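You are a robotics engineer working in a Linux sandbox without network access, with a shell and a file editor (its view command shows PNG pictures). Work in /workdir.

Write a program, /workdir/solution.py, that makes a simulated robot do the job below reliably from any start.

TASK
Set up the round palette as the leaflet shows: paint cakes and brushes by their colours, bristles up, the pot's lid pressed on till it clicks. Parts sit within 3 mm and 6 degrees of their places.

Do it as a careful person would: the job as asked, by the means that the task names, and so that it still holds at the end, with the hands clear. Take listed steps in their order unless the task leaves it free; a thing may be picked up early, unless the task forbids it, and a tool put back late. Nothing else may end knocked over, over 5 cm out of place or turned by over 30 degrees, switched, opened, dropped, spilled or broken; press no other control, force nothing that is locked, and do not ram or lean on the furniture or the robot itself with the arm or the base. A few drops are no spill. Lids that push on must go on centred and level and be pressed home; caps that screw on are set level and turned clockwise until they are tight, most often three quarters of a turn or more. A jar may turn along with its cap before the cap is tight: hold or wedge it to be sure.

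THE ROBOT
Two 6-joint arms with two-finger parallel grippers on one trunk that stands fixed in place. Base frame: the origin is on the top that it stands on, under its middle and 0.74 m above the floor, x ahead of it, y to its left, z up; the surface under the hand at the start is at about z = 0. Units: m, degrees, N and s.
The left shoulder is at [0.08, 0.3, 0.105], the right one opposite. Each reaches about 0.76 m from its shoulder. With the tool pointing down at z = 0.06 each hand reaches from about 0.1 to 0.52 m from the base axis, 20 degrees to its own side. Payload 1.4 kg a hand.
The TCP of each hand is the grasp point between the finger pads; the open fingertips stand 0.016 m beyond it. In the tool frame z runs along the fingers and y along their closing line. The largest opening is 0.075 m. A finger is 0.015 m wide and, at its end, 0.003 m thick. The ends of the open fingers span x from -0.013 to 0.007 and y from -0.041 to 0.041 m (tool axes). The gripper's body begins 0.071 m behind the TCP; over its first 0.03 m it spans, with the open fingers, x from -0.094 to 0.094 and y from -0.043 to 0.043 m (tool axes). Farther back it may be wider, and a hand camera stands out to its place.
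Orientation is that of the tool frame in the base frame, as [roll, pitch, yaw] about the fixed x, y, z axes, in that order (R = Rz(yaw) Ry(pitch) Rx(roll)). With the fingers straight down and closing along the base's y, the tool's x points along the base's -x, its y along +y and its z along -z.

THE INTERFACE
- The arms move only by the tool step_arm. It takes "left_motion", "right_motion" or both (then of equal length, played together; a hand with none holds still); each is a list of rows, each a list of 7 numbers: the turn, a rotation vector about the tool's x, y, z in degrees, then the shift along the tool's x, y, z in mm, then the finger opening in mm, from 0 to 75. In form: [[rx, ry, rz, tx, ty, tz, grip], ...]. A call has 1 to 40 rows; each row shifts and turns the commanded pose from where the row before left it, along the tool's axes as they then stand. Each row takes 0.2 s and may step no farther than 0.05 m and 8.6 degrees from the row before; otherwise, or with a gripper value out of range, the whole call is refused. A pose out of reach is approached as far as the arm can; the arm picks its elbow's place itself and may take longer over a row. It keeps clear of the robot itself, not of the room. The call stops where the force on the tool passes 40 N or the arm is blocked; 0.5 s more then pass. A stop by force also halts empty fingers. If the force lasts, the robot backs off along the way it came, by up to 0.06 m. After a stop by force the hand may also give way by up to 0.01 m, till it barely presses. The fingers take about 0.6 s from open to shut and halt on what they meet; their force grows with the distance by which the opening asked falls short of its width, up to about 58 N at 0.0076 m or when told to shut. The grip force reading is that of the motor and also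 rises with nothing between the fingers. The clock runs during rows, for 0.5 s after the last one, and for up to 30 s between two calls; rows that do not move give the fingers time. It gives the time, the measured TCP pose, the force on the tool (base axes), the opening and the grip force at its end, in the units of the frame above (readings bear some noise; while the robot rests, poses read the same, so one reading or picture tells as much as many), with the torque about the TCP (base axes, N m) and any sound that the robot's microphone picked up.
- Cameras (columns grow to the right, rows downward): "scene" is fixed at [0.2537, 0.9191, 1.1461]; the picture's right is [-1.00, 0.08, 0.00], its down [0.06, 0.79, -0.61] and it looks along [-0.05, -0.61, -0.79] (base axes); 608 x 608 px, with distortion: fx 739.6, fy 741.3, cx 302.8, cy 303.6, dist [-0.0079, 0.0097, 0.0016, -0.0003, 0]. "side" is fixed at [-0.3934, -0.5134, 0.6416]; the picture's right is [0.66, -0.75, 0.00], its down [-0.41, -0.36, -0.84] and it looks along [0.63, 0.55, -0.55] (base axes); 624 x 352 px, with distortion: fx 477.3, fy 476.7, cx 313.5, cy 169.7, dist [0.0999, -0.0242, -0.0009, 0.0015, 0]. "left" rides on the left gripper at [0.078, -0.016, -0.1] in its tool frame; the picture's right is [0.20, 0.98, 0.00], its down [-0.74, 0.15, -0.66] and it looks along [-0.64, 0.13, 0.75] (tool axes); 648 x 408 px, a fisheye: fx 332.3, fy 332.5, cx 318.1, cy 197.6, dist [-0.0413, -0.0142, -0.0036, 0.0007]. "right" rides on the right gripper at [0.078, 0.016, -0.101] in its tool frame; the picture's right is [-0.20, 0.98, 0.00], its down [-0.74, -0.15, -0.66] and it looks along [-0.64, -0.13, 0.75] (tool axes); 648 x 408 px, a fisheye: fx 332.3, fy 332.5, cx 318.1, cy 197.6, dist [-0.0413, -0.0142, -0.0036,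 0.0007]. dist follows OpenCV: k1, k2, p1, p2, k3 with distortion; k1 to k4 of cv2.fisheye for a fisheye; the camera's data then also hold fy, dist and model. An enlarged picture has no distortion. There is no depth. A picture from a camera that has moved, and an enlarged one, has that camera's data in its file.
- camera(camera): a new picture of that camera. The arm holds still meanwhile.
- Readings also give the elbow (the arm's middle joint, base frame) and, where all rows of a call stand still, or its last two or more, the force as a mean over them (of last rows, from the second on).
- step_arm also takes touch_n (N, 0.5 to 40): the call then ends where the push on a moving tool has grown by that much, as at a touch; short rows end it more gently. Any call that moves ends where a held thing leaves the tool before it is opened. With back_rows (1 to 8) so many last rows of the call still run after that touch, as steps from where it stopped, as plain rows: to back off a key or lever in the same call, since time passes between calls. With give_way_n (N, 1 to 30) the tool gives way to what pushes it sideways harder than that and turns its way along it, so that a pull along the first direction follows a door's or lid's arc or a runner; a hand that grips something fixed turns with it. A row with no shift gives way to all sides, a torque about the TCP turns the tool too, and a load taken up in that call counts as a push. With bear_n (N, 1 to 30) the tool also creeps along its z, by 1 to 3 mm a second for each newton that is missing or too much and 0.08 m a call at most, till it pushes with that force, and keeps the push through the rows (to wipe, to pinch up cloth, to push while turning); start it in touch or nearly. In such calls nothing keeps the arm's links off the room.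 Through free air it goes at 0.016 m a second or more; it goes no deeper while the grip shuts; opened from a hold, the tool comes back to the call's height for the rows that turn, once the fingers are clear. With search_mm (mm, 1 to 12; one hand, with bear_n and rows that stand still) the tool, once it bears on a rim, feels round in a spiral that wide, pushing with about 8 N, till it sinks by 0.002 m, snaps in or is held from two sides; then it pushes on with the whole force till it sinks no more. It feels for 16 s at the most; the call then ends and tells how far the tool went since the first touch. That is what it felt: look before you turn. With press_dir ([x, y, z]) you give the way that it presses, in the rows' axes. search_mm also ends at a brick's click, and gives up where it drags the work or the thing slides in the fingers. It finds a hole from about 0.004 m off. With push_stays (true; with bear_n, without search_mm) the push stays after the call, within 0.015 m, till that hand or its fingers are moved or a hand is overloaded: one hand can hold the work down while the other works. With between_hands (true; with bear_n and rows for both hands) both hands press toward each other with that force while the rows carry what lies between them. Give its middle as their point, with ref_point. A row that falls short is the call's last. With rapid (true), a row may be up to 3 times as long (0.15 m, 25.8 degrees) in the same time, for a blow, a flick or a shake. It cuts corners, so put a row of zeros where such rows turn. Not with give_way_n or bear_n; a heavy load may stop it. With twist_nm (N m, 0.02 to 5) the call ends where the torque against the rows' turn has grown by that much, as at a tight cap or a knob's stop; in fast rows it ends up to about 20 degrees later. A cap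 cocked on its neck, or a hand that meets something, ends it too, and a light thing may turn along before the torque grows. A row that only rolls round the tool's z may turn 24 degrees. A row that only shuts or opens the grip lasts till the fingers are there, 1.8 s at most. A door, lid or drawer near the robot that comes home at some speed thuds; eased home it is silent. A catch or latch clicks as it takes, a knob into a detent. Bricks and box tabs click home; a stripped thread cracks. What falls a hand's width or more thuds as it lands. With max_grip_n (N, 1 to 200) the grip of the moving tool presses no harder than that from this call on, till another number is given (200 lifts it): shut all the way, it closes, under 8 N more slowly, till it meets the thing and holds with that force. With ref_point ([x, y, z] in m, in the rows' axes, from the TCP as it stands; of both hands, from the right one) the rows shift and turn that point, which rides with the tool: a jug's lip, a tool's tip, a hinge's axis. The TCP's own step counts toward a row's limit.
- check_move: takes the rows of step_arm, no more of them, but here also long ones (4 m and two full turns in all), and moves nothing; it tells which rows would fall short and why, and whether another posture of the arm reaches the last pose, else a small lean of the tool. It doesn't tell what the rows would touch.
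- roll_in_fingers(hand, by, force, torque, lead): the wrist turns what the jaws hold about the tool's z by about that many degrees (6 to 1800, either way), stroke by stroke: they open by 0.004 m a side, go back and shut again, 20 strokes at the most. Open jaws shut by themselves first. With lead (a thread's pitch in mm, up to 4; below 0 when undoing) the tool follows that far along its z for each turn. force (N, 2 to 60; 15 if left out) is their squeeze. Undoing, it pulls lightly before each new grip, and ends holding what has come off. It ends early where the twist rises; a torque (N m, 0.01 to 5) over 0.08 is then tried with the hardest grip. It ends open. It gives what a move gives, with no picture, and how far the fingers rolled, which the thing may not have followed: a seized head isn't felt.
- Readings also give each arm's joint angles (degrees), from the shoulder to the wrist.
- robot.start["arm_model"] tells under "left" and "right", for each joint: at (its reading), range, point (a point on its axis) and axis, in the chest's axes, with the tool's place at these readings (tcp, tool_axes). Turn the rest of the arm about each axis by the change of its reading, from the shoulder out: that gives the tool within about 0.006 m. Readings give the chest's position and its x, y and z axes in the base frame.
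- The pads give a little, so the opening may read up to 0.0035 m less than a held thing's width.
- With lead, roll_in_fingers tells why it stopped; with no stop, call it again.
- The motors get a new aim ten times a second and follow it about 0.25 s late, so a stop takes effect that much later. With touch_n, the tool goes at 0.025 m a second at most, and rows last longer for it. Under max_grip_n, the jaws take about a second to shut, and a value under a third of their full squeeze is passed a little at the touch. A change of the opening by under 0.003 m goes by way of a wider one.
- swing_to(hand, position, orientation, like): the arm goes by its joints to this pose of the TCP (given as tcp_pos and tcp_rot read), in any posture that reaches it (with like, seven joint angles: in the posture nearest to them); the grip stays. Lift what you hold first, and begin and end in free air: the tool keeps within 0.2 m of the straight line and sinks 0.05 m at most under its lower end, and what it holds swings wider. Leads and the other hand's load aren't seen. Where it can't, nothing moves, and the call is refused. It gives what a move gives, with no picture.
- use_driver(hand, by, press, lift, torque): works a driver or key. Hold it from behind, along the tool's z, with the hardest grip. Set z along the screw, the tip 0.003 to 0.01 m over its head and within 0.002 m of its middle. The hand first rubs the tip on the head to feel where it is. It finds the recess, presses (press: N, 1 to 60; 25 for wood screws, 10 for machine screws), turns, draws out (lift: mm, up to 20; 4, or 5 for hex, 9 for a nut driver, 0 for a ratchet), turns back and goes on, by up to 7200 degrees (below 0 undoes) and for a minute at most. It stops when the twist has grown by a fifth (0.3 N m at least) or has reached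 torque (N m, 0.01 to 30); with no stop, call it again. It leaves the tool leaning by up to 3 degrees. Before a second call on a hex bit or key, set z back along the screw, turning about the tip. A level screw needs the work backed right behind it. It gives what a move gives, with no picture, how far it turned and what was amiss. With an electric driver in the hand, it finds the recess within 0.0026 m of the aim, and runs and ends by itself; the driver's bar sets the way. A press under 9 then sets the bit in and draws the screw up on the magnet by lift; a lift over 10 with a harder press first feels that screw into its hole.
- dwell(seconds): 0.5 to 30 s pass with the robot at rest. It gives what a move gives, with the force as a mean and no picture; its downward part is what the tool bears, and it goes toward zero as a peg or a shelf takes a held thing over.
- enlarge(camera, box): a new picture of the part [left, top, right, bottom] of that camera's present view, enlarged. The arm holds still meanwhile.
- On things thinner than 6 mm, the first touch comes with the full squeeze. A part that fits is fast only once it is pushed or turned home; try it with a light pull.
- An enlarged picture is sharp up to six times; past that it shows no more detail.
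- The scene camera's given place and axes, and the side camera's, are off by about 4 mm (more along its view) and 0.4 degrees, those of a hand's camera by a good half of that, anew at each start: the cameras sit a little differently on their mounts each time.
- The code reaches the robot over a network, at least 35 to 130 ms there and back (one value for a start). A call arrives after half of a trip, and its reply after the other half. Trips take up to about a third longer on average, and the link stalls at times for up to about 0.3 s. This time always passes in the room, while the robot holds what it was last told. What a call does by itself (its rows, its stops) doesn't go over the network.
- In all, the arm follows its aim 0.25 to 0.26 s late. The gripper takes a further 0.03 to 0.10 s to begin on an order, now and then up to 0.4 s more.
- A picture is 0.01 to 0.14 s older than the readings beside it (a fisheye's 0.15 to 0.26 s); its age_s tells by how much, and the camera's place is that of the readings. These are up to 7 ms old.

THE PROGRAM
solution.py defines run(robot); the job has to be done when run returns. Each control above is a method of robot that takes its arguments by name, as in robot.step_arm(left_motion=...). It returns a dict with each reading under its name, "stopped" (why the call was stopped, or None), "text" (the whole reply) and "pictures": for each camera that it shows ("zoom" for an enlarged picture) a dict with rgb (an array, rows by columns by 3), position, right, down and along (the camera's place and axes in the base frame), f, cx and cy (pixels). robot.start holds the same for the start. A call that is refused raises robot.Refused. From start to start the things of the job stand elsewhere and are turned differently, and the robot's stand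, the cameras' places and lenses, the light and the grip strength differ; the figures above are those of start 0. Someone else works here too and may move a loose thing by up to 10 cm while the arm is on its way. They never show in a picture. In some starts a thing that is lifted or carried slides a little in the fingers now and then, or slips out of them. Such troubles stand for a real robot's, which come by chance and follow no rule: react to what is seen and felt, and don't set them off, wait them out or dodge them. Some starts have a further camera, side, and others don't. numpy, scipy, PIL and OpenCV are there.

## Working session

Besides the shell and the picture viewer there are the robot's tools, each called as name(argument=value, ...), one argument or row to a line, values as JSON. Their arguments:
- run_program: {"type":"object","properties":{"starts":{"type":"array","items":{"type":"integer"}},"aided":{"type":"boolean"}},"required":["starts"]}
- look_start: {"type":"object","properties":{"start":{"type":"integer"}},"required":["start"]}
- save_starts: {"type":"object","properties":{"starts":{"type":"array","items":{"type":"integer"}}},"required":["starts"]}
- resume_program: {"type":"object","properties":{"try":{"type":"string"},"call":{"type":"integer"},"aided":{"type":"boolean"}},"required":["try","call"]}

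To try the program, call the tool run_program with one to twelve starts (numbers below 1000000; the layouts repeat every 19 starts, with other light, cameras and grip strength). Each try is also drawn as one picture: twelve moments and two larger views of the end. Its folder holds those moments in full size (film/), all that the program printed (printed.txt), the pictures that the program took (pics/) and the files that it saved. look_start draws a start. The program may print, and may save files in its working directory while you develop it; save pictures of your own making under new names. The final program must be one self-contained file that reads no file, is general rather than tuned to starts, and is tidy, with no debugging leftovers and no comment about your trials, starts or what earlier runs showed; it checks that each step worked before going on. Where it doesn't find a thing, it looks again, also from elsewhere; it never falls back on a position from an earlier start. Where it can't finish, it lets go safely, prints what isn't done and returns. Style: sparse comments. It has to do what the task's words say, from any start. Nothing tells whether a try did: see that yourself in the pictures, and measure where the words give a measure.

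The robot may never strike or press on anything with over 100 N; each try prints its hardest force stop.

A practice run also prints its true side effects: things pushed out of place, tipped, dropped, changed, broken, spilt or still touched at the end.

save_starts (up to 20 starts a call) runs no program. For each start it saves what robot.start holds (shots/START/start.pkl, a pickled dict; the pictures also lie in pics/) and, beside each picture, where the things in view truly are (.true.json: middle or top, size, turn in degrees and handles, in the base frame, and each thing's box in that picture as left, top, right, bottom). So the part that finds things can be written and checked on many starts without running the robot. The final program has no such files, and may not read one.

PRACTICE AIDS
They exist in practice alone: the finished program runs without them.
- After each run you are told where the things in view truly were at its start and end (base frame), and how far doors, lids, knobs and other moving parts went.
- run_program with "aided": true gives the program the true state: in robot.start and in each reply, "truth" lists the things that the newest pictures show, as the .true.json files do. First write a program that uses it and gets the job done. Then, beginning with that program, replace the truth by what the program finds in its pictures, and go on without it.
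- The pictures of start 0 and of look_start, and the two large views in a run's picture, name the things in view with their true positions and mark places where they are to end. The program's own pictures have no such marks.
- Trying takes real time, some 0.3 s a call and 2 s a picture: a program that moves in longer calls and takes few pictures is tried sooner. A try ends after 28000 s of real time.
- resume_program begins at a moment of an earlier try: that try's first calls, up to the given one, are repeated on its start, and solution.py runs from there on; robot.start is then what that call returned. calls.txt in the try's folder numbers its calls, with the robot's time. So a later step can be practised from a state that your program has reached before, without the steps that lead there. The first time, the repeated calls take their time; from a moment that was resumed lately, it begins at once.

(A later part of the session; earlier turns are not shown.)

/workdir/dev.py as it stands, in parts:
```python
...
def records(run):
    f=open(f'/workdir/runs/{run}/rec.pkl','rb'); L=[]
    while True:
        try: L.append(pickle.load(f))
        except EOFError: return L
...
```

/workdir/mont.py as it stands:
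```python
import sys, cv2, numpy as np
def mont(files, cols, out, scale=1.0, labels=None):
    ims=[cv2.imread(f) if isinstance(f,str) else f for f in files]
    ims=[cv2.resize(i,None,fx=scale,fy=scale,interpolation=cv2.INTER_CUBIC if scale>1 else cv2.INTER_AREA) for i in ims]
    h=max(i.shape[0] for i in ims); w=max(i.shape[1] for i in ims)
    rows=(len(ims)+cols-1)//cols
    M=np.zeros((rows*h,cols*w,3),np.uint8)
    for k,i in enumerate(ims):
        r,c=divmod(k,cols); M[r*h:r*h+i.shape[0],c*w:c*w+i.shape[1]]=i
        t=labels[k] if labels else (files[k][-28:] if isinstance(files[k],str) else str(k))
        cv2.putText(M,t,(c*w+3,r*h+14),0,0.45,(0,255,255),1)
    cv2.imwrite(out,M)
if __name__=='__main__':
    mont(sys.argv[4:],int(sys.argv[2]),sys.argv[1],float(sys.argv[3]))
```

```bash
cd /workdir && cat src/f_spot.py; cat ex4.py devwrap.py dev.py
```

```text
# Finding the parts

class Finder:
    """Finds and follows parts in pictures."""

    def __init__(self, room):
        self.room = room

    def visible(self, part, T, view):
        """The points of a part's skin that a view shows, and their share."""
        P = apply(T, part.skin(apply(inv(T), view.eye)))
        keep = view.shows(P)
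        keep[keep] = ~hidden(P[keep], view.eye, self.room.tubes(part))
        return P[keep], keep.mean()

    def witnesses(self, part, T, views, least=0.6):
        """The views that show a pose best."""
        views = [view for view in views if self.visible(part, T, view)[1] > least]
        return sorted(views, key=lambda view: length(view.eye - T[:3, 3]) / view.f[0])[:5]

    def light(self, view, centre, radius):
        """How much brighter the ground round a thing is than usual, as a logarithm."""
        P = centre + np.concatenate([(radius + r) * ring(24) for r in (0.012, 0.02, 0.03)])
        P[:, 2] = self.room.level(P)
        P = P[view.shows(P)]
        off = tone(view.sample(view.project(P))) - tone(ground_tints(P))
        good = length(off[:, :2]) < 0.035
        return max(np.percentile(off[good, 2], 65), -0.3) if good.sum() > 5 else 0.0

    def colour(self, part, T, views):
        """The tone of what the views show at a pose."""
        tones = []
        for view in views:
            P = self.visible(part, T, view)[0]
            if len(P) > 3:
                seen = tone(view.sample(view.project(P)))
                lit = np.median(seen[seen[:, 2] >= np.median(seen[:, 2])], 0)
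                tones.append(lit - [0, 0, self.light(view, apply(T, part.middle), part.radius)])
        return np.median(tones, 0) if tones else np.ones(3)

    def mismatch(self, part, T, views):
        """How unlike the part's colour that is; infinite where it fits another missing part of its shape better."""
        seen = self.colour(part, T, views)
        rivals = [other.tint for other in self.room.parts if other.T is None and other.radius == part.radius]
        own = unlike(seen, part.tint)
        return own if all(own <= unlike(seen, tint) for tint in rivals) else np.inf

    def fit(self, part, views, T, sigma, reaches):
        return track(views, part.model, T, sigma, reaches, self.room.tubes(part), part.middle, np.eye(3), slack=0.0007)

    def stood(self, part, T):
        """The pose at rest on level ground that T is close to, if there is one: a brush lies, all else stands."""
        centre = apply(T, part.middle)
        axis = unit(T[:3, 2] * [1, 1, 0]) if part.slim else Z * np.sign(T[2, 2])
        heights = np.array([0, BOARD[2], RACK if part.slim else FLOOR]) + part.drop(axis)
        z = heights[np.abs(heights - centre[2]).argmin()]
        if angle(T[:3, 2], axis) < (3 if part.slim else 12) and abs(centre[2] - z) < 0.0045:
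            return part.posed(np.r_[centre[:2], z], axis)
        return None

    def refine(self, part, views, T, reaches=(8, 5, 3, 2)):
        """Fits a part's pose from one that is nearly right."""
        fit = self.fit(part, views, T, [0.006, 0.006, 0.003, 8, 8, 8], reaches)
        rest = self.stood(part, fit.T)
        if rest is not None:
            other = self.fit(part, views, rest, [0.004, 0.004, 0.0003, 0.01, 0.01, 4], (4, 3, 2))
            if other.share > fit.share - 0.1:
                fit = other
        fit.T = part.posed(apply(fit.T, part.middle), fit.T[:3, 2])
        return fit

    def settle(self, part, views, spot, axes):
        """The best fit of a part that lies about at a spot with its axis along one of the axes."""
        fits = []
        for axis in axes:
            T = part.posed(np.r_[spot[:2], max(spot[2], self.room.level(spot) + part.drop(axis))], axis)
            fits.append(self.fit(part, views, T, [0.01, 0.01, 0.008, 25, 25, 25], (16, 11, 7, 4, 3)))
            if fits[0].share > 0.8 and self.stood(part, fits[0].T) is not None:
                break
        return self.refine(part, views, max(fits, key=lambda fit: fit.share).T, (4, 3, 2))

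    def unclaimed(self, part, view):
        """The part of a picture that shows neither the robot, nor a socket, nor another known part."""
        free = view.free.copy()
        for T, inner, radius, height in self.room.tubes(part):
            if not inner:
                view.blank(free, drum(T, radius, height, 12), 1)
        return free

    def hints(self, part, views):
        """The places that most have a part's colour and size, each with the axes that it may have there."""
        step = 0.003
        xs, ys = np.arange(-0.05, 0.68, step), self.room.board[1, 3] + np.arange(-0.6, 0.62, step)
        P = grid(xs, ys, [0])
        P[:, 2] = self.room.level(P) + (0.011 if part.slim else part.middle[2])
        like, weight = np.zeros((2, len(P)), np.float32)
        for view in views:
            uv = view.project(P)
            keep = np.flatnonzero((view.sample(uv, self.unclaimed(part, view)) > 0) & (view.depth(P) > 0.02))
            w = np.minimum(view.f[0] * (view.eye[2] - P[keep, 2]) / length(P[keep] - view.eye) ** 2 / 1000, 1.5) ** 2
            like[keep] += w * np.exp(-unlike(tone(view.sample(uv[keep])), part.tint) ** 2 / 8)
            weight[keep] += w
        like = (like / (weight + 0.05)).reshape(len(xs), -1)
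        K = grid(*[np.arange(-24, 25) * step] * 2, [0]).reshape(49, 49, 3)
        if part.slim:
            axes = [[axis, -axis] for axis in ring(48)[:24]]
            edges = [np.maximum(np.abs(K @ axis) - part.middle[2], np.abs(K @ np.cross(Z, axis)) - part.radius) for axis, _ in axes]
        else:
            axes = [[Z] + [unit(out + Z * rise) for rise in (1.4, 0.01) for out in ring(8)]]
            edges = [length(K) - part.radius]
        scores = []
        for edge in edges:
            inside, outside = edge < 0, (edge > 0.006) & (edge < 0.016)
            kernel = inside / inside.sum() - 0.8 * outside / outside.sum()
            scores.append(cv2.filter2D(like, -1, kernel, borderType=cv2.BORDER_CONSTANT).ravel())
        score, which = np.max(scores, 0), np.argmax(scores, 0)
        score[np.minimum(self.room.thing_gap(P, part), self.room.stand_gap(P)) < 0.002] = 0
        least = max(0.1, 0.4 * score.max())
        if part.last is not None and not part.slim:
            yield P[length((P - part.last)[:, :2]).argmin()], axes[0]
        for _ in range(4):
            k = score.argmax()
            if score[k] > least:
                yield P[k], axes[which[k]]
            score[length(P - P[k]) < max(1.5 * part.radius, part.middle[2])] = 0

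    def doubt(self, part, T):
        """How hard it is to believe that a part has come to rest at a pose."""
        room, centre = self.room, apply(T, part.middle)
        if min(room.thing_gap(centre, part), room.stand_gap(centre)) < -0.002:
            return np.inf
        hull = part.hull(T)
        afloat = (hull[:, 2] - room.level(hull)).min() if part.slim else centre[2] - part.drop(T[:3, 2]) - room.level(hull).max()
        sunk = room.level(hull).min() - hull[:, 2].min()
        doubt = 30 * max(afloat - (0.013 if part.slim else 0.005), sunk - 0.004, 0)
        around = centre + (part.radius + part.middle[2]) * ring(12)
        propped = np.ptp(room.level(around)) > 0 or room.level(centre) == FLOOR or room.thing_gap(around, part).min() < 0.005
        if not propped and 15 < angle(T[:3, 2], Z) % 90 < 75:
            doubt += 0.25
        if part.last is not None and length((centre - part.last)[:2]) > 0.16:
            doubt += 0.1
        return doubt + 0.25 * sum(length(centre - ghost) < 0.02 for ghost in part.ghosts)

    def find(self, part, views, least=0.45):
        """Looks for a part anywhere in the views, and notes its pose if it is there."""
        found = []
        for spot, axes in self.hints(part, views):
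            near = self.witnesses(part, part.posed(spot, axes[0]), views)
            if near and unlike(self.colour(part, part.posed(spot, axes[0]), near), part.tint) < 5:
                fit = self.settle(part, near, spot, axes)
                if fit.count > 25 and self.witnesses(part, fit.T, near, 0.7):
                    found.append((fit.share - 0.1 * self.mismatch(part, fit.T, near) - self.doubt(part, fit.T), fit.T))
        score, T = max(found, key=lambda entry: entry[0], default=(0, None))
        if score > least:
            self.note(part, T)
        dbg('found' if score > least else 'unfound', part.name, T is not None and (apply(T, part.middle), 'tilt %.0f' % angle(T[:3, 2], Z)), ['%.2f' % f[0] for f in found], len(views))
        return score > least

    def note(self, part, T):
        part.T = T
        if part.slim and not part.tumbled and abs(part.centre[2] - part.radius - RACK) < 0.0045:
            part.rack = T

    def confirm(self, part, view):
        """Refits a part in a close view, keeping its height and tilt; False if it is not there."""
        def fit(shift):
            return self.fit(part, [view], shifted(part.T, shift), [0.005, 0.005, 0.0006, 0.5, 0.5, 3], (12, 8, 5, 3, 2))
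        best = fit(0)
        if best.share < 0.6:
            other = max((fit(shift) for shift in 0.008 * ring(6)), key=lambda entry: entry.share)
            best = other if other.share > best.share + 0.15 else best
        colour = unlike(self.colour(part, best.T, [view]), part.tint, 0.7)
        dbg('  confirm', part.name, '%.2f' % best.share, 'colour %.1f' % colour, (apply(best.T, part.middle) - part.centre) * 1e3, '%.1f' % angle(best.T[:3, 2], part.T[:3, 2]))
        if best.share < 0.4 or colour > 4:
            return False
        self.note(part, best.T)
        return True

    def hollowness(self, part, T, view):
        """How clearly a view shows the hollow of a part's top at a pose."""
        return track([view], part.hollow, T, [0.0003] * 3 + [0.5] * 3, (4, 3)).share

    def held(self, arm, view):
        """Measures how a part lies in the fingers; False if the view does not show it there."""
        part, tool = arm.held, arm.tool

        def fit(grasp, shift, turn):
            return track([view], part.model, tool @ grasp, [shift, 0.0015, shift, 0.5, turn, 0.5], (12, 8, 5, 3, 2), (),
                         apply(inv(grasp), 0.01 * Z), tool[:3, :3])
        best = fit(arm.grasp, 0.0015, 1)
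        if best.share < 0.85:
            slides = grid([-0.006, 0, 0.006], [0, 0.006], [-20, 0, 20]) if best.share < 0.6 else np.zeros((1, 3))
            other = max((fit(nudge(np.array([x, 0, z, 0, np.radians(turn), 0]), 0.01 * Z) @ arm.grasp, 0.005, 12)
                         for x, z, turn in slides), key=lambda entry: entry.share)
            best = other if other.share > max(best.share + 0.12, 0.6) else best
        dbg('  held %.2f' % best.share, motion(arm.grasp, inv(tool) @ best.T, 0.01 * Z) * ([1e3] * 3 + [57.3] * 3), arm.width)
        if best.share > 0.35:
            arm.grasp = inv(tool) @ best.T
        part.T = tool @ arm.grasp
        return best.share > 0.35


CAP = 520
_aim = Job.aim
def _aim2(self, arm, goal, offset, hover):
    out = _aim(self, arm, goal, offset, hover)
    if arm.held.slim:
        self.sight.snap(arm)
        for camera in self.sight.known:
            self.sight.overview(camera, drum(self.room.palette @ arm.held.seat @ pose(0.03 * Z), 0.06, 0.04))
        dbg('  EXTRA', REC.n)
    return out
Job.aim = _aim2


def press(self, arm):
    lid = [p for p in self.parts if p.name == 'lid'][0]
    view = self.sight.snap(arm)
    top = apply(self.sight.follow_palette(view) @ lid.seat, lid.height * Z)
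    R = arm.tool[:3, :3]
    tips = FINGER_TIP[:2] * [1, 0, 1] @ R.T
    w = np.exp(-tips[:, 2] / 0.0003); tip = w @ tips / w.sum()
    goal = pose(top - tip, R)
    for camera in self.sight.known: self.sight.overview(camera, drum(self.room.palette @ lid.seat, 0.06, 0.02))
    arm.opening = 0.042
    arm.move(shifted(goal, 0.006 * Z), 0.3, 0.001)
    self.sight.snap(arm)
    for k in range(16):
        reply = arm.step([[0, 0, 0, *(-2.0 * arm.tool[2, :3]), 42]] + arm.still(2))
        dbg('  press', REC.n, (arm.tool - goal)[:3, 3] * 1e3, arm.force, reply['stopped'])
        if reply['stopped'] or 'click' in reply['text']:
            dbg(reply['text'][-400:], list(reply)); break
    self.sight.snap(arm)
    arm.move(shifted(goal, 0.03 * Z), 0.3)
    self.sight.snap(arm)
    for camera in self.sight.known: self.sight.overview(camera, drum(self.room.palette @ lid.seat, 0.06, 0.02))


def work(self):
    self.find_palette()
    for arm in self.arms:
        self.calibrate(arm); dbg(arm.hand, arm.cal.state[[0, 2]])
    self.survey()
    for part in self.parts:
        if 'cake' in part.name:
            if part.T is not None and angle(part.T[:3, 2], Z) > 55: self.install(part, 4)
            continue
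        self.install(part, 4)
        if part.name == 'lid' and part.placed:
            press(self, [a for a in self.arms if a not in self.parked][0])
    for arm in self.arms: self.park(arm)
Job.work = work
def run(robot):
    job = Job(robot); job.work()
    print('placed:', [part.name for part in job.parts if part.placed])


# ---- development wrapper ----
import pickle as _pickle, traceback as _tb, time as _time
_LOG=open('dev.log','w')
CAP=globals().get('CAP',1100)
class _Cap(BaseException): pass
def dbg(*a):
    with np.printoptions(precision=4,suppress=True,linewidth=200): print(*a,file=_LOG,flush=True)
def _lean(r):
    r=dict(r); r['pictures']={c:{k:v for k,v in p.items() if k!='rgb'} for c,p in (r.get('pictures') or {}).items()}; return r
class _Rec:
    def __init__(s,robot):
        s._r=robot; s.start=robot.start; s.Refused=robot.Refused; s.n=0; s.t=0; s.truth=robot.start.get('truth')
        s.f=open('rec.pkl','wb') if getattr(robot,'replay',False) is not True else None
        s.g=open('state.pkl','wb') if s.f else None
        if s.f: _pickle.dump(('start',None,_lean(robot.start)),s.f)
    def __getattr__(s,name):
        def call(**k):
            s.n+=1
            if s.n>CAP: raise _Cap()
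            try: r=getattr(s._r,name)(**k)
            except s.Refused as e:
                dbg('REFUSED',name,e)
                if s.f: _pickle.dump((name,k,str(e)),s.f); s.f.flush()
                raise
            if s.f: _pickle.dump((name,k,_lean(r)),s.f); s.f.flush()
            s.t=r.get('t',s.t)
            if r.get('truth'): s.truth=r['truth']
            if r.get('stopped'): dbg('STOPPED call',s.n,r['stopped'])
            if name=='step_arm' and any(w in r['text'] for w in('sound','click','thud','crack','out of reach','short')): dbg('TEXT call',s.n,[l for l in r['text'].split('\n') if not l.startswith(('left_','right_','t:','chest'))],r.get('sound'))
            return r
        return call
def _dump(sight,view,kind):
    if not REC.g: return
    room=sight.room
    d=dict(n=REC.n,kind=kind,T=view.T,lens=getattr(view,'lens',None),palette=room.palette,board=room.board,fixes=dict(sight.fixes),known=list(sight.known),
      parts=[{k:getattr(p,k) for k in('T','last','rack','placed','sure','tumbled')} for p in room.parts],
      arms=[dict(q=a.q,lash=a.lash,width=a.width,opening=a.opening,reading=a.reading,grasp=a.grasp,held=a.held and a.held.name,state=a.cal.state,mount=a.cal.mount,n=len(a.cal.sightings)) for a in room.arms])
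    _pickle.dump(d,REC.g); REC.g.flush()
_snap,_over=Sight.snap,Sight.overview
def _snap2(s,arm,P=None):
    v=_snap(s,arm,P); _dump(s,v,arm.hand); return v
def _over2(s,camera,P=None):
    v=_over(s,camera,P); _dump(s,v,camera); return v
Sight.snap,Sight.overview=_snap2,_over2
_run=run
def run(robot):
    global REC
    REC=_Rec(robot); t=_time.time()
    try: _run(REC)
    except _Cap: print('CAPPED')
    except Exception: dbg(_tb.format_exc()); print(_tb.format_exc()[-600:])
    print('calls',REC.n,'t',REC.t,'real %.0f'%(_time.time()-t),'cpu %.0f'%_time.process_time())
import glob,pickle,json,sys,time,os
import numpy as np, cv2
from mont import mont
for _f in sorted(glob.glob('/workdir/src/*.py')): exec(compile(open(_f).read(),_f,'exec'))
np.set_printoptions(precision=3,suppress=True,linewidth=170)
OY={k:o for o,ks in {0:(0,3),-.1:(4,6,7,10,12,16,17,18),-.2:(1,2,5,8,11,13,14,15),.1:(9,)}.items() for k in ks}
def shot(k): return pickle.load(open(f'/workdir/shots/{k}/start.pkl','rb'))
def bgr(v): return np.ascontiguousarray(v.rgb[...,::-1])
def overlay(v,items,sc=1,im=None,tubes=()):
    if im is None: im=cv2.resize(bgr(v),None,fx=sc,fy=sc,interpolation=cv2.INTER_CUBIC)
    for model,T in items:
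        P,uv,n,t,w=expected_edges(v,model,T,tubes)
        for p in (uv+.5)*sc-.5: cv2.circle(im,(int(p[0]*8),int(p[1]*8)),6,(255,0,255),-1,cv2.LINE_AA,3)
    return im
def crop(im,c,half):
    c=np.int32(c); im=cv2.copyMakeBorder(im,half,half,half,half,cv2.BORDER_CONSTANT); c=np.clip(c,0,np.array(im.shape[1::-1])-2*half); return im[c[1]:c[1]+2*half,c[0]:c[0]+2*half]
def picfile(run,n):
    n=sum(l.split()[-1] in('camera','enlarge') for l in open(f'/workdir/runs/{run}/calls.txt').readlines()[:n])
    f=sorted((f for f in glob.glob(f'/workdir/runs/{run}/pics/*.png') if '/000_' not in f),key=lambda f:int(os.path.basename(f).split('_')[0]))[n-1]; p=json.load(open(f[:-3]+'json')); p['rgb']=cv2.imread(f)[...,::-1].copy(); return p
def records(run):
    f=open(f'/workdir/runs/{run}/rec.pkl','rb'); L=[]
    while True:
        try: L.append(pickle.load(f))
        except EOFError: return L
class End(BaseException): pass
class Replay:
    replay=True
    class Refused(Exception): pass
    def __init__(s,run,upto=10**9):
        s.run=run; s.L=records(run); s.n=0; s.upto=upto; s.files=sorted((f for f in glob.glob(f'/workdir/runs/{run}/pics/*.png') if not os.path.basename(f).startswith('000_')),key=lambda f:int(os.path.basename(f).split('_')[0])); s.k=0
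        s.start=s.L[0][2]
        for c,p in s.start['pictures'].items(): p['rgb']=cv2.imread(f'/workdir/runs/{run}/pics/000_{c}.png')[...,::-1].copy()
    def __getattr__(s,name):
        def call(**k):
            s.n+=1
            if s.n>=len(s.L) or s.n>s.upto: raise End('end of record at %d'%s.n)
            nm,kk,r=s.L[s.n]
            if nm!=name or set(kk)!=set(k): raise End('diverged at %d: %s vs %s'%(s.n,nm,name))
            if isinstance(r,str): raise s.Refused(r)
            r=dict(r); r['pictures']={c:dict(p) for c,p in r['pictures'].items()}
            for p in r['pictures'].values(): p['rgb']=cv2.imread(s.files[s.k])[...,::-1].copy(); s.k+=1
            return r
        return call
def dbg(*a): print(*a)
class Stub:
    def __init__(s,start): s.start=start
_cache={}
def states(run):
    if run not in _cache:
        f=open(f'/workdir/runs/{run}/state.pkl','rb'); D={}
        while True:
            try: d=pickle.load(f); D[d['n']]=d
            except EOFError: break
        _cache[run]=(D,records(run))
    return _cache[run]
def restore(run,n):
    """job, view, arm as they stood when picture call n was taken"""
    D,L=states(run); d=D[n]; start=L[0][2]
    for c,p in start['pictures'].items():
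        if 'rgb' not in p: p['rgb']=cv2.imread(f'/workdir/runs/{run}/pics/000_{c}.png')[...,::-1].copy()
    job=Job(Stub(start)); room=job.room; room.palette,room.board=d['palette'],d['board']; job.sight.fixes=d['fixes']; job.sight.known=d['known']
    for p,s in zip(job.parts,d['parts']): p.__dict__.update(s)
    job.by={p.name:p for p in job.parts}; own=None
    for a,s in zip(job.arms,d['arms']):
        for k in('q','lash','width','opening','reading','grasp'): setattr(a,k,s[k])
        a.held=job.by.get(s['held']); a.cal.state=s['state']; a.cal.mount=s['mount']; a.cal.sightings=[0]*s['n']
        if a.hand==d['kind']: own=a
    v=View(picfile(run,n)); v.T=d['T']; v.lens=d['lens']; v.n=n; job.sight.mask_robot(v,own); job.sight.balance(v); v.truth=L[n][2].get('truth')
    return job,v,own
def tile(v,p,f,label,size=260):
    P,uv,n,t,w=expected_edges(v,p.model,f.T,()); e,c=find_edges(v,uv,n,t,2); h=size//2
    mid=v.project(apply(f.T,p.middle)); half=int(max(np.ptp(uv,axis=0).max()*.8,20)); sc=h/half
    M=np.array([[sc,0,h-sc*mid[0]],[0,sc,h-sc*mid[1]]]); im=cv2.warpAffine(bgr(v),M,(size,size),flags=cv2.INTER_CUBIC)
    for q,g in zip((uv-mid)*sc+h,c/(1+(e/.9)**4)): cv2.circle(im,tuple(int(x) for x in q),1,(0,255,0) if g>.6 else (0,255,255) if g>.3 else (0,0,255),-1)
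    cv2.putText(im,'%s %.2f %d'%(label,f.share,f.count),(22,14),0,.45,(255,255,255),1); return im
```

```bash
cd /workdir && cat src/g_job.py
```

```text
# The job

def aimed(tool, grasp, goal):
    """The tool's pose nearest to the given one that brings a held part to a goal."""
    R = align((tool @ grasp)[:3, 2], goal[:3, 2]) @ tool[:3, :3]
    return pose(goal[:3, 3] - R @ grasp[:3, 3], R)


class Job:
    GRIP = 25

    def __init__(self, robot):
        self.robot = robot
        self.arms = [Arm(robot, hand) for hand in ('right', 'left')]
        self.steps = kit()
        self.parts = sum(self.steps, [])
        self.room = Room(self.arms, self.parts)
        self.sight = Sight(robot, self.room)
        self.finder = Finder(self.room)
        self.planner = Planner(self.room)
        self.parked = set()

    def travel(self, arm, q, headroom=0.075):
        way = self.room.route(arm, q, headroom)
        if way is None:
            raise Setback('no clear way')
        self.parked.discard(arm)
        arm.follow(way, 0.7 if arm.held else 0.9)

    def park(self, arm, most=60):
        """Tucks an arm in, turned as far outward as the room allows."""
        q = self.room.TUCKED + np.outer(np.arange(most, -1, -10) * SIDE[arm.hand], np.eye(6)[0])
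        room = self.room.clearance(arm, q)[1]
        self.travel(arm, q[np.argmax(room > min(0.04, room.max() - 0.001))], 0.09)
        self.parked.add(arm)

    def use(self, arm):
        for other in self.arms:
            if other is not arm and other not in self.parked:
                self.park(other)

    def find_palette(self):
        sight, room = self.sight, self.room
        views = [View(self.robot.start['pictures'][camera]) for camera in sight.fixes]
        for view in views:
            sight.mask_robot(view)
        sight.find_board(views)
        for most in (60, 100, 20):
            for arm in self.arms:
                self.park(arm, most)
            sight.find_board(views + [sight.overview(camera) for camera in sight.fixes])
            sight.known = [camera for camera in sight.fixes if sight.register(camera)]
            if sight.known:
                views = [sight.overview(camera) for camera in sight.known]
                room.board = track(views, board_model, room.board, [0.02, 0.03, 1e-5, 1e-3, 1e-3, 2], (20, 12, 6, 3, 2)).T
                return
        raise Setback('the palette was not found')

    def calibrate(self, arm):
        """Looks at the palette from postures that differ as much as can be."""
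        self.use(arm)
        sight, seen = self.sight, []
        weights = np.array([1.5, 1.5, 1, 1, 1.5, 0.6])
        for _ in range(16):
            known = len(arm.cal.sightings)
            q, _ = sight.outlooks(arm, self.room.palette[:3, 3], 0.2, 0.32, 0.1 if known > 2 else 0.13, 0.035, 1500)
            if len(q):
                novelty = np.min([length((q - old) * weights) for old in seen], 0) if seen else 0
                seen.append(q[np.argmax(novelty - 0.3 * length((q - arm.q) * weights))])
                self.travel(arm, seen[-1], 0.11)
                sight.calibrate(arm, sight.snap(arm), rough=known < 5)
            if len(arm.cal.sightings) == 4 and arm.cal.sigma[1, 0] > 0.001:
                sight.find_fingers(arm)
            if len(arm.cal.sightings) >= 10:
                return
        raise Setback('the %s hand could not be calibrated' % arm.hand)

    # Looking for parts

    def look(self, target, near=0.19, far=0.26, before=(), facing=Z):
        """Brings a hand's camera to see a point from the side it faces, apart from the views before; gives its arm."""
        arms = sorted(self.arms, key=lambda arm: length(arm.base[:3, 3] - target) + 0.08 * (arm in self.parked))
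        for (more, aside, margin), arm in itertools.product(((0, 0.2, 0.025), (0.06, 0.7, 0.02), (0.2, 0.7, 0.012)), arms):
            q, ray = self.sight.outlooks(arm, target, near, far + more, margin=margin, count=1000, aside=aside)
            cost = length(q - arm.q) + (2 if facing is Z else 10) * angle(ray, -facing)
            for view in before:
                cost += 12 * (40 - angle(ray, target - view.eye)).clip(0)
            for k in np.argsort(cost)[:3]:
                self.use(arm)
                if self.room.route(arm, q[k], tries=10) is not None:
                    self.travel(arm, q[k])
                    return arm
        return None

    def tour(self, first=None):
        """Views of the whole table, from the fixed cameras and then from the hands; those near a point first."""
        room = self.room

        def ordered(P):
            return P if first is None else P[np.argsort(length(P - first))]
        for arm in self.arms:
            if arm not in self.parked:
                self.park(arm)
        for centre in ordered(apply(room.board, grid([0], [-0.38, 0, 0.38], [0]))):
            for camera in self.sight.known:
                yield self.sight.overview(camera, centre + grid([-0.22, 0.22], [-0.2, 0.2], [0]))
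        stops = [(x, side * y, 0) for side in (-1, 1) for x, y in ((-0.13, 0.2), (0.1, 0.22), (0.08, 0.44), (-0.12, 0.44))]
        stops += [(-0.1, 0, 0), (0.12, 0, 0)] if first is not None else []
        for target in ordered(apply(room.board, np.array(stops))):
            arm = self.look(target, 0.26, 0.33)
            if arm:
                yield self.sight.snap(arm)

    def survey(self):
        """Finds all parts: the big ones first, and the rest once more when their rivals are known."""
        views = list(self.tour())
        for part in 2 * sorted(self.parts, key=lambda part: -part.radius * part.height):
            if part.T is None and self.finder.find(part, views):
                part.sure = self.finder.stood(part, part.T) is not None

    def search(self, part):
        """Looks for a lost part, first round where it was last seen."""
        views = []
        last = self.room.palette[:3, 3] if part.last is None else part.last * [1, 1, 0]
        arm = self.look(last, 0.27, 0.34)
        for view in itertools.chain([self.sight.snap(arm)] if arm else [], self.tour(last)):
            views.append(view)
            if self.finder.find(part, views[-1:], 0.6):
                return
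        if not self.finder.find(part, views, 0.25):
            raise Setback('it is nowhere to be seen')

    def examine(self, part):
        """Measures a part's pose from two sides."""
        views = []
        for _ in range(2):
            arm = self.look(part.centre, before=views)
            if arm:
                views.append(self.sight.snap(arm))
        if self.finder.witnesses(part, part.T, views, 0.4):
            fit = self.finder.refine(part, views, part.T, (14, 9, 5, 3, 2))
            colour = unlike(self.finder.colour(part, fit.T, views), part.tint)
            dbg('  examine', part.name, '%.2f' % fit.share, 'colour %.1f' % colour, apply(fit.T, part.middle), '%.1f' % angle(fit.T[:3, 2], Z))
            part.lose()
            if fit.share > 0.6 and colour < 3.5:
                self.finder.note(part, fit.T)
            elif not self.finder.find(part, views, 0.4):
                part.ghosts.append(part.last)
                raise Setback('it is not where it was')
        if not part.slim and (part.tumbled or angle(part.T[:3, 2], Z) > 55):
            self.orient(part)
        part.sure = True

    def orient(self, part):
        """Tells a tipped part's hollow top from its underside."""
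        poses = [part.posed(part.centre, sign * part.T[:3, 2]) for sign in (1, -1)]
        scores = [0.4, 0.4]
        for k, T in enumerate(poses):
            arm = self.look(part.centre, 0.15, 0.24, facing=T[:3, 2]) if T[2, 2] > -0.3 else None
            if arm:
                view = self.sight.snap(arm, part.hull(margin=0.012))
                T = self.finder.fit(part, [view], T, [0.002] * 3 + [2] * 3, (16, 10, 6, 3)).T
                if angle(view.eye - part.centre, T[:3, 2]) < 72:
                    scores[k] = self.finder.hollowness(part, T, view)
        dbg('  orient', part.name, scores, 'call', REC.n)
        part.T = poses[int(np.argmax(scores))]

    # Handling parts

    def lower(self, arm, goal, way=Z, past=0.0):
        """Goes down to a pose in short stages, till it is there or held up; gives the way that is left."""
        while True:
            wanted = max((arm.tool - goal)[:3, 3] @ way - 0.009, -past)
            wanted = wanted if wanted > 0.002 else -past
            arm.move(shifted(goal, wanted * way), 0.25)
            left = (arm.tool - goal)[:3, 3] @ way
            dbg('  lower %.1f' % (wanted * 1e3), (arm.tool - goal)[:3, 3] * 1e3, arm.force)
            if left > wanted + 0.0035 or wanted <= 0:
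                return left

    def clear_of_ground(self, arm, T, opening):
        """A tool pose, raised as far as the fingers need."""
        return shifted(T, max(0.0003 - self.room.clearance(arm, arm.solve(T[None]), opening, False)[0][0], 0) * Z)

    def take(self, part, plan):
        arm, pick, up = plan.arm, plan.pick, upward(plan.pick)
        self.use(arm)
        arm.opening = plan.opening
        self.travel(arm, arm.solve(shifted(pick, Planner.HOVER * up)))
        for height in (Planner.HOVER, 0.024 if part.name == 'pot' else 0.016):
            if height < Planner.HOVER:
                arm.move(shifted(pick, height * up), 0.4)
            centre, axis, view = part.centre, part.T[:3, 2], self.sight.snap(arm)
            if not self.finder.confirm(part, view):
                part.lose()
                self.finder.find(part, [view], 0.55)
                raise Setback('it has been moved')
            pick = pose(part.centre, align(axis, part.T[:3, 2])) @ shifted(pick, -centre)
            if length(part.centre - centre) > 0.01 or self.room.clearance(arm, arm.solve(pick[None]), but=part)[1][0] < -0.002:
                raise Setback('it has been shifted')
        pick = self.clear_of_ground(arm, pick, plan.opening)
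        if self.lower(arm, pick, up) > 0.003 or arm.balked:
            arm.berth += 0.003 * arm.balked
            part.sure = arm.balked
            raise Setback('the fingers did not get round it')
        if apart(arm.tool, pick)[0] > 0.0012:
            arm.move(pick, 0.2)
        arm.grip(0, self.GRIP)
        arm.step(arm.still(2))
        dbg('  gripped', arm.width, (arm.tool - pick)[:3, 3] * 1e3, arm.force)
        if abs(arm.width + 0.001 - 2 * part.radius) > 0.003:
            arm.grip(plan.opening)
            part.sure = False
            raise Setback('the grasp missed')
        arm.held, arm.grasp = part, inv(arm.tool) @ part.T
        arm.grasp[1, 3] -= apply(arm.grasp, part.middle)[1]
        arm.move(shifted(arm.tool, 0.025 * Z), 0.3)
        self.regard(arm)

    def regard(self, arm, P=None):
        """Checks that a part is still held, and how; gives the view."""
        view = self.sight.snap(arm, P)
        if not arm.holds() or not self.finder.held(arm, view):
            raise Setback('it is not held properly')
        return view

    def release(self, arm):
        part = arm.held
        part.T = arm.tool @ arm.grasp
        arm.grip(2 * part.radius + Planner.PLAY)
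        arm.held = None
        if part.slim and abs(part.T[2, 2]) > 0.7:
            arm.move(shifted(arm.tool, -0.04 * arm.tool[:3, 2]), 0.3)
        else:
            arm.move(shifted(arm.tool, Planner.HOVER * upward(arm.tool)), 0.3)

    def set_aside(self, arm, put=None):
        """Sets the held part down with the tool turned and placed as put, or else right below where it is."""
        part, start = arm.held, arm.tool if put is None else put

        def goal():
            T = start @ arm.grasp
            centre = apply(T, part.middle)
            T = shifted(start, (self.room.level(centre) + part.drop(T[:3, 2]) - centre[2]) * Z)
            return self.clear_of_ground(arm, T, 2 * part.radius + Planner.PLAY)
        if put is not None:
            self.travel(arm, arm.solve(shifted(goal(), 0.02 * Z)), 0.05)
            self.finder.held(arm, self.sight.snap(arm))
        if self.lower(arm, goal()) > 0.008 and put is not None:
            self.planner.spurned.append((arm, put))
            raise Setback('something is in the way')
        self.release(arm)
        part.tumbled = part.slim or angle(part.T[:3, 2], Z) > 45
        part.lose()
        part.sure = self.finder.find(part, [self.sight.snap(arm)]) and not part.tumbled \
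            and self.finder.stood(part, part.T) is not None

    def aim(self, arm, goal, offset, hover):
        """Brings the held part just over its seat, or an offset from it; gives the seat and the tool's goal."""
        part = arm.held
        for turn in range(4):
            seat = self.room.palette @ part.seat
            view = self.regard(arm, drum(seat @ pose(0.03 * Z), 0.035, 0.045) if part.slim else None)
            seat = self.sight.follow_palette(view) @ part.seat
            goal = aimed(goal, arm.grasp, shifted(seat, offset))
            off = (part.T - seat)[:3, 3] - offset
            dbg('  off', off * 1e3, 'call', REC.n)
            if length(off[:2]) > 0.012:
                self.travel(arm, arm.solve(shifted(goal, (part.depth + 2 * hover) * Z)), 0.05)
            elif turn and length(off[:2]) < 0.0012 or turn == 3:
                break
            else:
                arm.move(shifted(goal, (part.depth + hover) * Z), 0.3)
        return seat, goal

    def seat(self, arm, put):
        """Sets the held part into its seat, trying a little to each side if it does not go in."""
        part, room = arm.held, self.room
        opening, hover = 2 * part.radius + Planner.PLAY, 0.004 if part.slim else 0.005
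        self.sight.check_palette()
        goal = aimed(put, arm.grasp, room.palette @ part.seat)
        if self.planner.strain(arm, goal[None], opening, part, part.depth + 0.02)[0] > 70:
            cost, puts = self.planner.seating(arm, part, inv(arm.grasp)[None])
            if cost[0] == np.inf:
                raise Setback('it cannot be set in as it is held')
            goal = puts[0]
        self.travel(arm, arm.solve(shifted(goal, (part.depth + (0.008 if part.slim else 0.016)) * Z)), 0.05)
        across = unit(goal[:3, 1] * [1, 1, 0])
        ahead = np.cross(across, Z)
        for offset in 0.002 * np.array([0 * Z, 0 * Z, ahead, -ahead, across, -across, 2 * ahead, -2 * ahead]):
            seat, goal = self.aim(arm, goal, offset, hover)
            stop = self.clear_of_ground(arm, goal, opening)
            raised = (stop - goal)[2, 3]
            if raised > Planner.SINK + 0.001 or room.clearance(arm, arm.solve(stop[None]), opening, False)[1][0] < -0.002:
                raise Setback('it has slid too far in the fingers')
            left = raised + self.lower(arm, stop, past=0.0007)
            if left < min(raised + 0.003, part.depth - 0.002) or part.slim and left < part.depth / 2:
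                break
            arm.move(shifted(arm.tool, (part.depth + hover + 0.002 - left) * Z), 0.3)
        else:
            raise Setback('it did not go in')
        self.release(arm)
        view = self.sight.snap(arm)
        self.judge(part, [view], self.sight.follow_palette(view))

    def judge(self, part, views, palette):
        """Notes whether the views show a part in its seat."""
        fit = self.finder.fit(part, views, palette @ part.seat, [0.003, 0.003, 0.002, 2, 2, 2], (8, 5, 3, 2))
        error = inv(palette @ part.seat) @ fit.T
        shift, tilt = length(apply(error, part.middle) - part.middle), angle(error[:3, 2], Z)
        colour = unlike(self.finder.colour(part, fit.T, views), part.tint, 0.7)
        dbg('  judge', part.name, '%.2f' % fit.share, (apply(error, part.middle) - part.middle) * 1e3, 'tilt %.1f colour %.1f' % (tilt, colour), 'call', REC.n)
        part.placed = part.sure = fit.share > 0.45 and colour < 4 and shift < 0.0028 and tilt < 5
        part.T = self.room.palette @ part.seat

    def recover(self):
        """Frees the hands after a setback, setting down what they hold."""
        for arm in self.arms:
            part = arm.held
            if part is not None:
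                arm.step(arm.still(1))
                part.T = arm.tool @ arm.grasp
                if arm.holds():
                    self.set_aside(arm, self.planner.shelving(arm, part))
                else:
                    arm.held, part.tumbled = None, True
                    part.lose()
            if self.room.lowest(arm, arm.q) < 0.05:
                arm.move(shifted(arm.tool, Planner.HOVER * upward(arm.tool)), 0.3)

    def locate(self, part):
        """Makes sure of a part's pose, and notes if it is in its seat."""
        if part.T is None:
            self.search(part)
        if not part.sure:
            self.examine(part)
            seat = self.room.palette @ part.seat
            if length(part.centre - apply(seat, part.middle)) < 0.0025 and angle(part.T[:3, 2], Z) < 4:
                part.T, part.placed = seat, True

    def shift(self, part):
        """Takes a part to its seat, or one step nearer to it."""
        plan = self.planner.plan(part)
        dbg('=====', part.name, 'call', REC.n, 'cost %.0f' % plan.cost, plan.arm and (plan.arm.hand, plan.final, float(plan.opening), plan.arm.solve(plan.pick).round(), plan.arm.solve(plan.put).round()))
        if plan.cost == np.inf:
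            part.sure = False
            raise Setback('there is no way to grasp it')
        self.planner.spurned.append((plan.arm, plan.pick))
        self.take(part, plan)
        self.planner.spurned[-1] = (plan.arm, plan.put)
        if plan.final:
            self.seat(plan.arm, plan.put)
        else:
            self.set_aside(plan.arm, plan.put)
        self.planner.spurned.pop()

    def install(self, part, tries=10):
        self.planner.spurned = []
        for _ in range(tries):
            try:
                self.recover()
                if not part.placed:
                    self.locate(part)
                if not part.placed:
                    self.shift(part)
                if part.placed:
                    return
            except (Setback, self.robot.Refused) as setback:
                print('%s: %s' % (part.name, setback))
                dbg('SETBACK', part.name, setback, 'call', REC.n)

    def work(self):
        self.find_palette()
        for arm in self.arms:
            self.calibrate(arm)
        self.survey()
        for part in self.parts:
            self.install(part)
        for arm in self.arms:
            self.park(arm)


def run(robot):
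    job = Job(robot)
    job.work()
    print('not done:', [part.name for part in job.parts if not part.placed])
```

```bash
cd /workdir && grep -n "press\|=====\|STOPPED\|judge" runs/011_start4/dev.log | cut -c1-170 | head -50; python3 - <<'E'
from dev import *
L=records('011_start4')
print(L[240][2].keys())
print(L[240][2]['text'])
for n in range(228,252):
    t=[l for l in L[n][2]['text'].split('\n') if not l.startswith(('left_','right_','t:','chest'))]
    print(n,L[n][0],t)
E
```

```text
25:===== pink cake call 80 cost 324 ('left', False, 0.044, array([ 25.,   3., 136.,  66.,   8.,  32.]), array([-80.,   8., 126.,  49., -28.,  78.]))
38:===== pink cake call 107 cost 122 ('left', False, 0.044, array([-34.,  22., 107.,  64.,  21., -52.]), array([-69.,  16., 114.,  23.,  38.,  53.]))
50:===== pink cake call 126 cost 28 ('left', True, 0.044, array([-68.,  30.,  91.,  57.,  14., -89.]), array([-55.,  49.,  54.,  72., -10., 104.]))
66:  judge pink cake 0.77 [1.0464 0.078  0.6775] tilt 0.4 colour 0.2 call 146
67:===== dish call 146 cost 6 ('left', True, 0.056, array([ 19.,   7., 118.,  53.,   1., -82.]), array([-66.,  36.,  74.,  68.,   1.,  93.]))
83:  judge dish 0.84 [-0.3793 -0.9578 -1.6421] tilt 0.7 colour 1.5 call 167
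84:===== pot call 167 cost 25 ('left', True, 0.064, array([-35.,  23.,  92.,  63.,  -5.,  94.]), array([-60.,  40.,  61.,  74.,  -4., 109.]))
102:  judge pot 0.66 [-0.5505 -0.1788  1.1025] tilt 0.7 colour 0.9 call 188
103:===== lid call 188 cost 106 ('right', False, 0.07, array([ 5., 33., 84., 49.,  2.,  7.]), array([ 70., -13., 140.,  45.,  14.,  51.]))
115:===== lid call 209 cost 25 ('right', True, 0.07, array([ 66.,   2., 127.,  54.,   0.,   8.]), array([  42.,   20.,   88.,   75.,    0., -106.]))
131:  judge lid 0.82 [-0.1738 -0.5117  1.0159] tilt 0.4 colour 0.8 call 228
133:  press 233 [-0.5048 -0.2286  4.5034] [0.6 0.3 0.7] None
134:  press 234 [-0.5796 -0.9221  2.1779] [ 0.5  0.1 -0.2] None
135:  press 235 [-0.848  -0.908   0.7074] [0.3 0.6 1.3] None
136:  press 236 [-0.7486 -1.0466  0.0398] [1.4 2.4 6.5] None
137:  press 237 [-0.4437 -1.3072 -0.524 ] [0.9 1.  8.9] None
138:  press 238 [-0.2692 -1.4559 -0.8177] [-0.3  1.2 10.2] None
139:  press 239 [-0.4424 -1.9332 -1.9262] [ 0.2  1.  10.8] None
140:  press 240 [-0.4078 -2.2476 -2.2875] [-1.   2.1 14.6] None
141:  press 241 [-0.3634 -2.6425 -2.5825] [-0.9  1.6 19.1] None
142:  press 242 [-0.2766 -2.333  -3.0204] [-2.6  1.7 19.5] None
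143:  press 243 [-0.6988 -3.058  -4.1155] [-2.4  1.6 23.5] None
144:  press 244 [-1.192  -3.8498 -5.9683] [-3.9  2.6 25.6] None
145:  press 245 [-1.1778 -4.008  -7.6689] [-3.4  1.9 25.8] None
146:  press 246 [-1.1426 -4.3179 -8.3615] [-4.5  2.9 27.8] None
147:  press 247 [-1.148  -4.5526 -8.7284] [-3.9  4.9 31.4] None
148:  press 248 [-1.0668 -4.8654 -9.088 ] [-3.9  3.4 35.9] None
149:===== blue brush call 252 cost 54 ('right', True, 0.026000000000000002, array([-21.,  28.,  99.,  76.,  17., -15.]), array([ 18., -22., 158., -20., -20.,  -6.]))
170:  judge blue brush 0.82 [ 0.4382 -0.1724  1.6625] tilt 0.4 colour 0.8 call 277
171:===== yellow brush call 278 cost 52 ('right', True, 0.026000000000000002, array([-28.,  31.,  94.,  76.,  19., -21.]), array([ 52., -22., 155.,  -6.,  48.,  28.]))
195:  judge yellow brush 0.94 [0.8537 0.5958 0.8346] tilt 0.2 colour 0.6 call 305
196:===== red brush call 306 cost 37 ('right', True, 0.026000000000000002, array([-18.,  24., 103.,  75.,   6., -16.]), array([ 65., -18., 151.,  12.,  67.,  52.]))
217:  judge red brush 0.88 [-0.2518 -0.016   0.5539] tilt 0.2 colour 0.5 call 332
dict_keys(['stopped', 'text', 't', 'left_tcp_pos', 'left_tcp_rot', 'left_wrist_force', 'left_mean force', 'left_ft_torque', 'left_gripper_width', 'left_finger_force', 'left_joint angles', 'left_elbow', 'right_tcp_pos', 'right_tcp_rot', 'right_wrist_force', 'right_mean force', 'right_ft_torque', 'right_gripper_width', 'right_finger_force', 'right_joint angles', 'right_elbow', "right joints allow a turn about the tool's z of", 'chest position', 'chest axes', 'truth', 'pictures'])
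t: 487.8
left_tcp_pos: [0.1783, 0.5066, 0.1808]
left_tcp_rot: [179.7, 19.9, -120.3]
left_wrist_force: [0.1, 0.2, 0.0]
left_mean force: [-0.02, -0.13, 0.2]
left_ft_torque: [0.03, -0.04, -0.02]
left_gripper_width: 0.0583
left_finger_force: 0.1
left_joint angles: [-60.0, -14.7, 0.0, 104.4, 70.4, 90.2, -0.3]
left_elbow: [0.0377, 0.2579, 0.3576]
right_tcp_pos: [0.3556, -0.0936, 0.0995]
right_tcp_rot: [177.4, -0.4, -31.7]
right_wrist_force: [-1.0, 2.1, 14.6]
right_mean force: [-0.73, 2.55, 15.26]
right_ft_torque: [-0.07, 0.19, -0.01]
right_gripper_width: 0.0414
right_finger_force: 0.0
right_joint angles: [42.1, 18.5, 0.0, 88.9, 75.0, 91.1, -106.1]
right_elbow: [0.1377, -0.2287, 0.3528]
right joints allow a turn about the tool's z of: [230.0, -10.0]
chest position: [0.0, 0.0001, 0.1052]
chest axes: [[1.0, 0.0, 0.0002], [0.0, 1.0, 0.0], [-0.0002, 0.0, 1.0]]
228 camera ['taken']
229 camera ['taken']
230 enlarge ['6.01 times; it has an f, cx and cy of its own']
231 step_arm ["right joints allow a turn about the tool's z of: [230.0, -10.0]"]
232 camera ['taken']
233 step_arm ["right joints allow a turn about the tool's z of: [230.0, -10.0]"]
234 step_arm ["right joints allow a turn about the tool's z of: [230.0, -10.0]"]
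235 step_arm ["right joints allow a turn about the tool's z of: [230.0, -10.0]"]
236 step_arm ["right joints allow a turn about the tool's z of: [230.0, -10.0]"]
237 step_arm ["right joints allow a turn about the tool's z of: [230.0, -10.0]"]
238 step_arm ["right joints allow a turn about the tool's z of: [230.0, -10.0]"]
239 step_arm ["right joints allow a turn about the tool's z of: [230.0, -10.0]", 'heard: snap']
240 step_arm ["right joints allow a turn about the tool's z of: [230.0, -10.0]"]
241 step_arm ["right joints allow a turn about the tool's z of: [230.0, -10.0]"]
242 step_arm ["right joints allow a turn about the tool's z of: [230.0, -10.0]"]
243 step_arm ["right joints allow a turn about the tool's z of: [230.0, -10.0]"]
244 step_arm ["right joints allow a turn about the tool's z of: [230.0, -10.0]"]
245 step_arm ["right joints allow a turn about the tool's z of: [230.0, -10.0]"]
246 step_arm ["right joints allow a turn about the tool's z of: [230.0, -10.0]"]
247 step_arm ["right joints allow a turn about the tool's z of: [230.0, -10.0]"]
248 step_arm ["right joints allow a turn about the tool's z of: [230.0, -10.0]"]
249 camera ['taken']
250 step_arm ["right joints allow a turn about the tool's z of: [230.0, -10.0]"]
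251 camera ['taken']
```

```bash
cd /workdir && ls runs/011_start4 runs/011_start9; cat runs/011_start4/printed.txt | tail -20; grep -n "press" runs/011_start9/dev.log | cut -c1-170; cat runs/011_start0/dev.log | tail -30
```

```text
runs/011_start4:
calls.txt
dev.log
film
film.png
pics
printed.txt
rec.pkl
solution.py
state.pkl

runs/011_start9:
calls.txt
dev.log
film
film.png
pics
printed.txt
rec.pkl
solution.py
state.pkl
placed: ['pink cake', 'dish', 'pot', 'lid', 'blue brush', 'yellow brush', 'red brush']
calls 334 t 635.9 real 759 cpu 78
85:  press 170 [0.7098 0.0757 5.4784] [ 1.  -0.4  1.8] None
86:  press 171 [0.3386 0.3921 3.5787] [ 0.4 -0.6  0.7] None
87:  press 172 [ 0.7434 -0.0516  2.2731] [-1.   0.   0.7] None
88:  press 173 [ 1.1697 -0.0789  1.6789] [-0.8 -0.5  6.2] None
89:  press 174 [ 1.3036 -0.2263  1.2782] [0.  1.3 9.4] None
90:  press 175 [ 0.996   0.1373 -0.1196] [-2.   2.4 11.9] None
91:  press 176 [ 0.8243  0.1824 -0.419 ] [-2.1  1.4 15.3] None
92:  press 177 [ 1.0058  0.1488 -0.9155] [-4.4  2.7 21. ] None
93:  press 178 [ 0.9293  0.264  -2.515 ] [-4.1  2.4 21.3] None
94:  press 179 [ 0.8875  0.2351 -4.1189] [-4.4  2.7 23.1] None
95:  press 180 [ 1.0075  0.158  -4.9192] [-5.3  3.6 25.3] None
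96:  press 181 [ 0.4925  1.1985 -6.4082] [-7.3  3.3 27.1] None
97:  press 182 [-0.058   1.4625 -7.4114] [-7.3  4.1 31.2] None
98:  press 183 [ 0.0121  1.5128 -7.707 ] [-8.1  5.4 34.8] None
100:  press 184 [ 1.1947  0.7563 -0.8817] [-4.2  3.  16.8] stopped in row 2 (left hand): the force on the tool passed its limit at 44 N (the readings are from after the s
Traceback (most recent call last):
  File "solution.py", line 2054, in run
    try: _run(REC)
         ~~~~^^^^^
  File "solution.py", line 2002, in run
    job = Job(robot); job.work()
                      ~~~~~~~~^^
  File "solution.py", line 1990, in work
    self.calibrate(arm); dbg(arm.hand, arm.cal.state[[0, 2]])
    ~~~~~~~~~~~~~~^^^^^
  File "solution.py", line 1638, in calibrate
    raise Setback('the %s hand could not be calibrated' % arm.hand)
<run_path>.Setback: the right hand could not be calibrated
```

```bash
cd /workdir && python3 - <<'E'
from dev import *
for run in sorted(os.listdir('runs')):
    if not os.path.exists(f'runs/{run}/rec.pkl'): continue
    L=records(run)
    for n,(nm,k,r) in enumerate(L):
        if isinstance(r,dict):
            for l in r.get('text','').split('\n'):
                if 'heard' in l: print(run,n,l,[k for k in r if 'heard' in k or 'sound' in k])
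for run,rng in(('011_start4',range(225,256)),('011_start9',range(163,192))):
    L=records(run)
    for n in rng:
        r=L[n][2]
        if L[n][0] in('camera','enlarge') and r.get('truth'):
            for t in r['truth']:
                if 'lid' in str(t.get('name')) or 'pot' in str(t.get('name')): print(run,n,{k:v for k,v in t.items() if k!='box'})
E
```

```text
011_start4 239 heard: snap ['heard']
011_start9 175 heard: snap ['heard']
011_start4 228 {'name': 'rinsing pot', 'centre': [0.348, -0.079, 0.052], 'size': [0.05, 0.05, 0.056], 'yaw': -130.0, 'tilt': 0, 'foot_top_z': [0.024, 0.08]}
011_start4 229 {'name': 'rinsing pot', 'centre': [0.348, -0.079, 0.052], 'size': [0.05, 0.05, 0.056], 'yaw': -130.0, 'tilt': 0, 'foot_top_z': [0.024, 0.08]}
011_start4 230 {'name': 'rinsing pot', 'centre': [0.348, -0.079, 0.052], 'size': [0.05, 0.05, 0.056], 'yaw': -130.0, 'tilt': 0, 'foot_top_z': [0.024, 0.08]}
011_start4 232 {'name': 'rinsing pot', 'centre': [0.348, -0.079, 0.052], 'size': [0.05, 0.05, 0.056], 'yaw': -130.0, 'tilt': 0, 'foot_top_z': [0.024, 0.08]}
011_start4 249 {'name': 'rinsing pot', 'centre': [0.35, -0.079, 0.052], 'size': [0.05, 0.05, 0.056], 'yaw': -129.0, 'tilt': 2, 'foot_top_z': [0.023, 0.081]}
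011_start4 251 {'name': 'rinsing pot', 'centre': [0.35, -0.078, 0.052], 'size': [0.05, 0.05, 0.056], 'yaw': -129.0, 'tilt': 0, 'foot_top_z': [0.024, 0.08]}
011_start4 252 {'name': 'rinsing pot', 'centre': [0.35, -0.078, 0.052], 'size': [0.05, 0.05, 0.056], 'yaw': -129.0, 'tilt': 0, 'foot_top_z': [0.024, 0.08]}
011_start4 254 {'name': 'rinsing pot', 'centre': [0.35, -0.078, 0.052], 'size': [0.05, 0.05, 0.056], 'yaw': -129.0, 'tilt': 0, 'foot_top_z': [0.024, 0.08]}
011_start9 164 {'name': 'rinsing pot', 'centre': [0.349, 0.121, 0.052], 'size': [0.05, 0.05, 0.056], 'yaw': 37.0, 'tilt': 0, 'foot_top_z': [0.024, 0.08]}
011_start9 165 {'name': 'rinsing pot', 'centre': [0.349, 0.121, 0.052], 'size': [0.05, 0.05, 0.056], 'yaw': 37.0, 'tilt': 0, 'foot_top_z': [0.024, 0.08]}
011_start9 166 {'name': 'rinsing pot', 'centre': [0.349, 0.121, 0.052], 'size': [0.05, 0.05, 0.056], 'yaw': 37.0, 'tilt': 0, 'foot_top_z': [0.024, 0.08]}
011_start9 167 {'name': 'rinsing pot', 'centre': [0.349, 0.121, 0.052], 'size': [0.05, 0.05, 0.056], 'yaw': 37.0, 'tilt': 0, 'foot_top_z': [0.024, 0.08]}
011_start9 169 {'name': 'rinsing pot', 'centre': [0.349, 0.121, 0.052], 'size': [0.05, 0.05, 0.056], 'yaw': 37.0, 'tilt': 0, 'foot_top_z': [0.024, 0.08]}
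011_start9 185 {'name': 'rinsing pot', 'centre': [0.35, 0.121, 0.052], 'size': [0.05, 0.05, 0.056], 'yaw': 37.0, 'tilt': 0, 'foot_top_z': [0.024, 0.08]}
011_start9 187 {'name': 'rinsing pot', 'centre': [0.35, 0.121, 0.052], 'size': [0.05, 0.05, 0.056], 'yaw': 37.0, 'tilt': 0, 'foot_top_z': [0.024, 0.08]}
011_start9 188 {'name': 'rinsing pot', 'centre': [0.35, 0.121, 0.052], 'size': [0.05, 0.05, 0.056], 'yaw': 37.0, 'tilt': 0, 'foot_top_z': [0.024, 0.08]}
011_start9 189 {'name': 'rinsing pot', 'centre': [0.35, 0.121, 0.052], 'size': [0.05, 0.05, 0.056], 'yaw': 37.0, 'tilt': 0, 'foot_top_z': [0.024, 0.08]}
```

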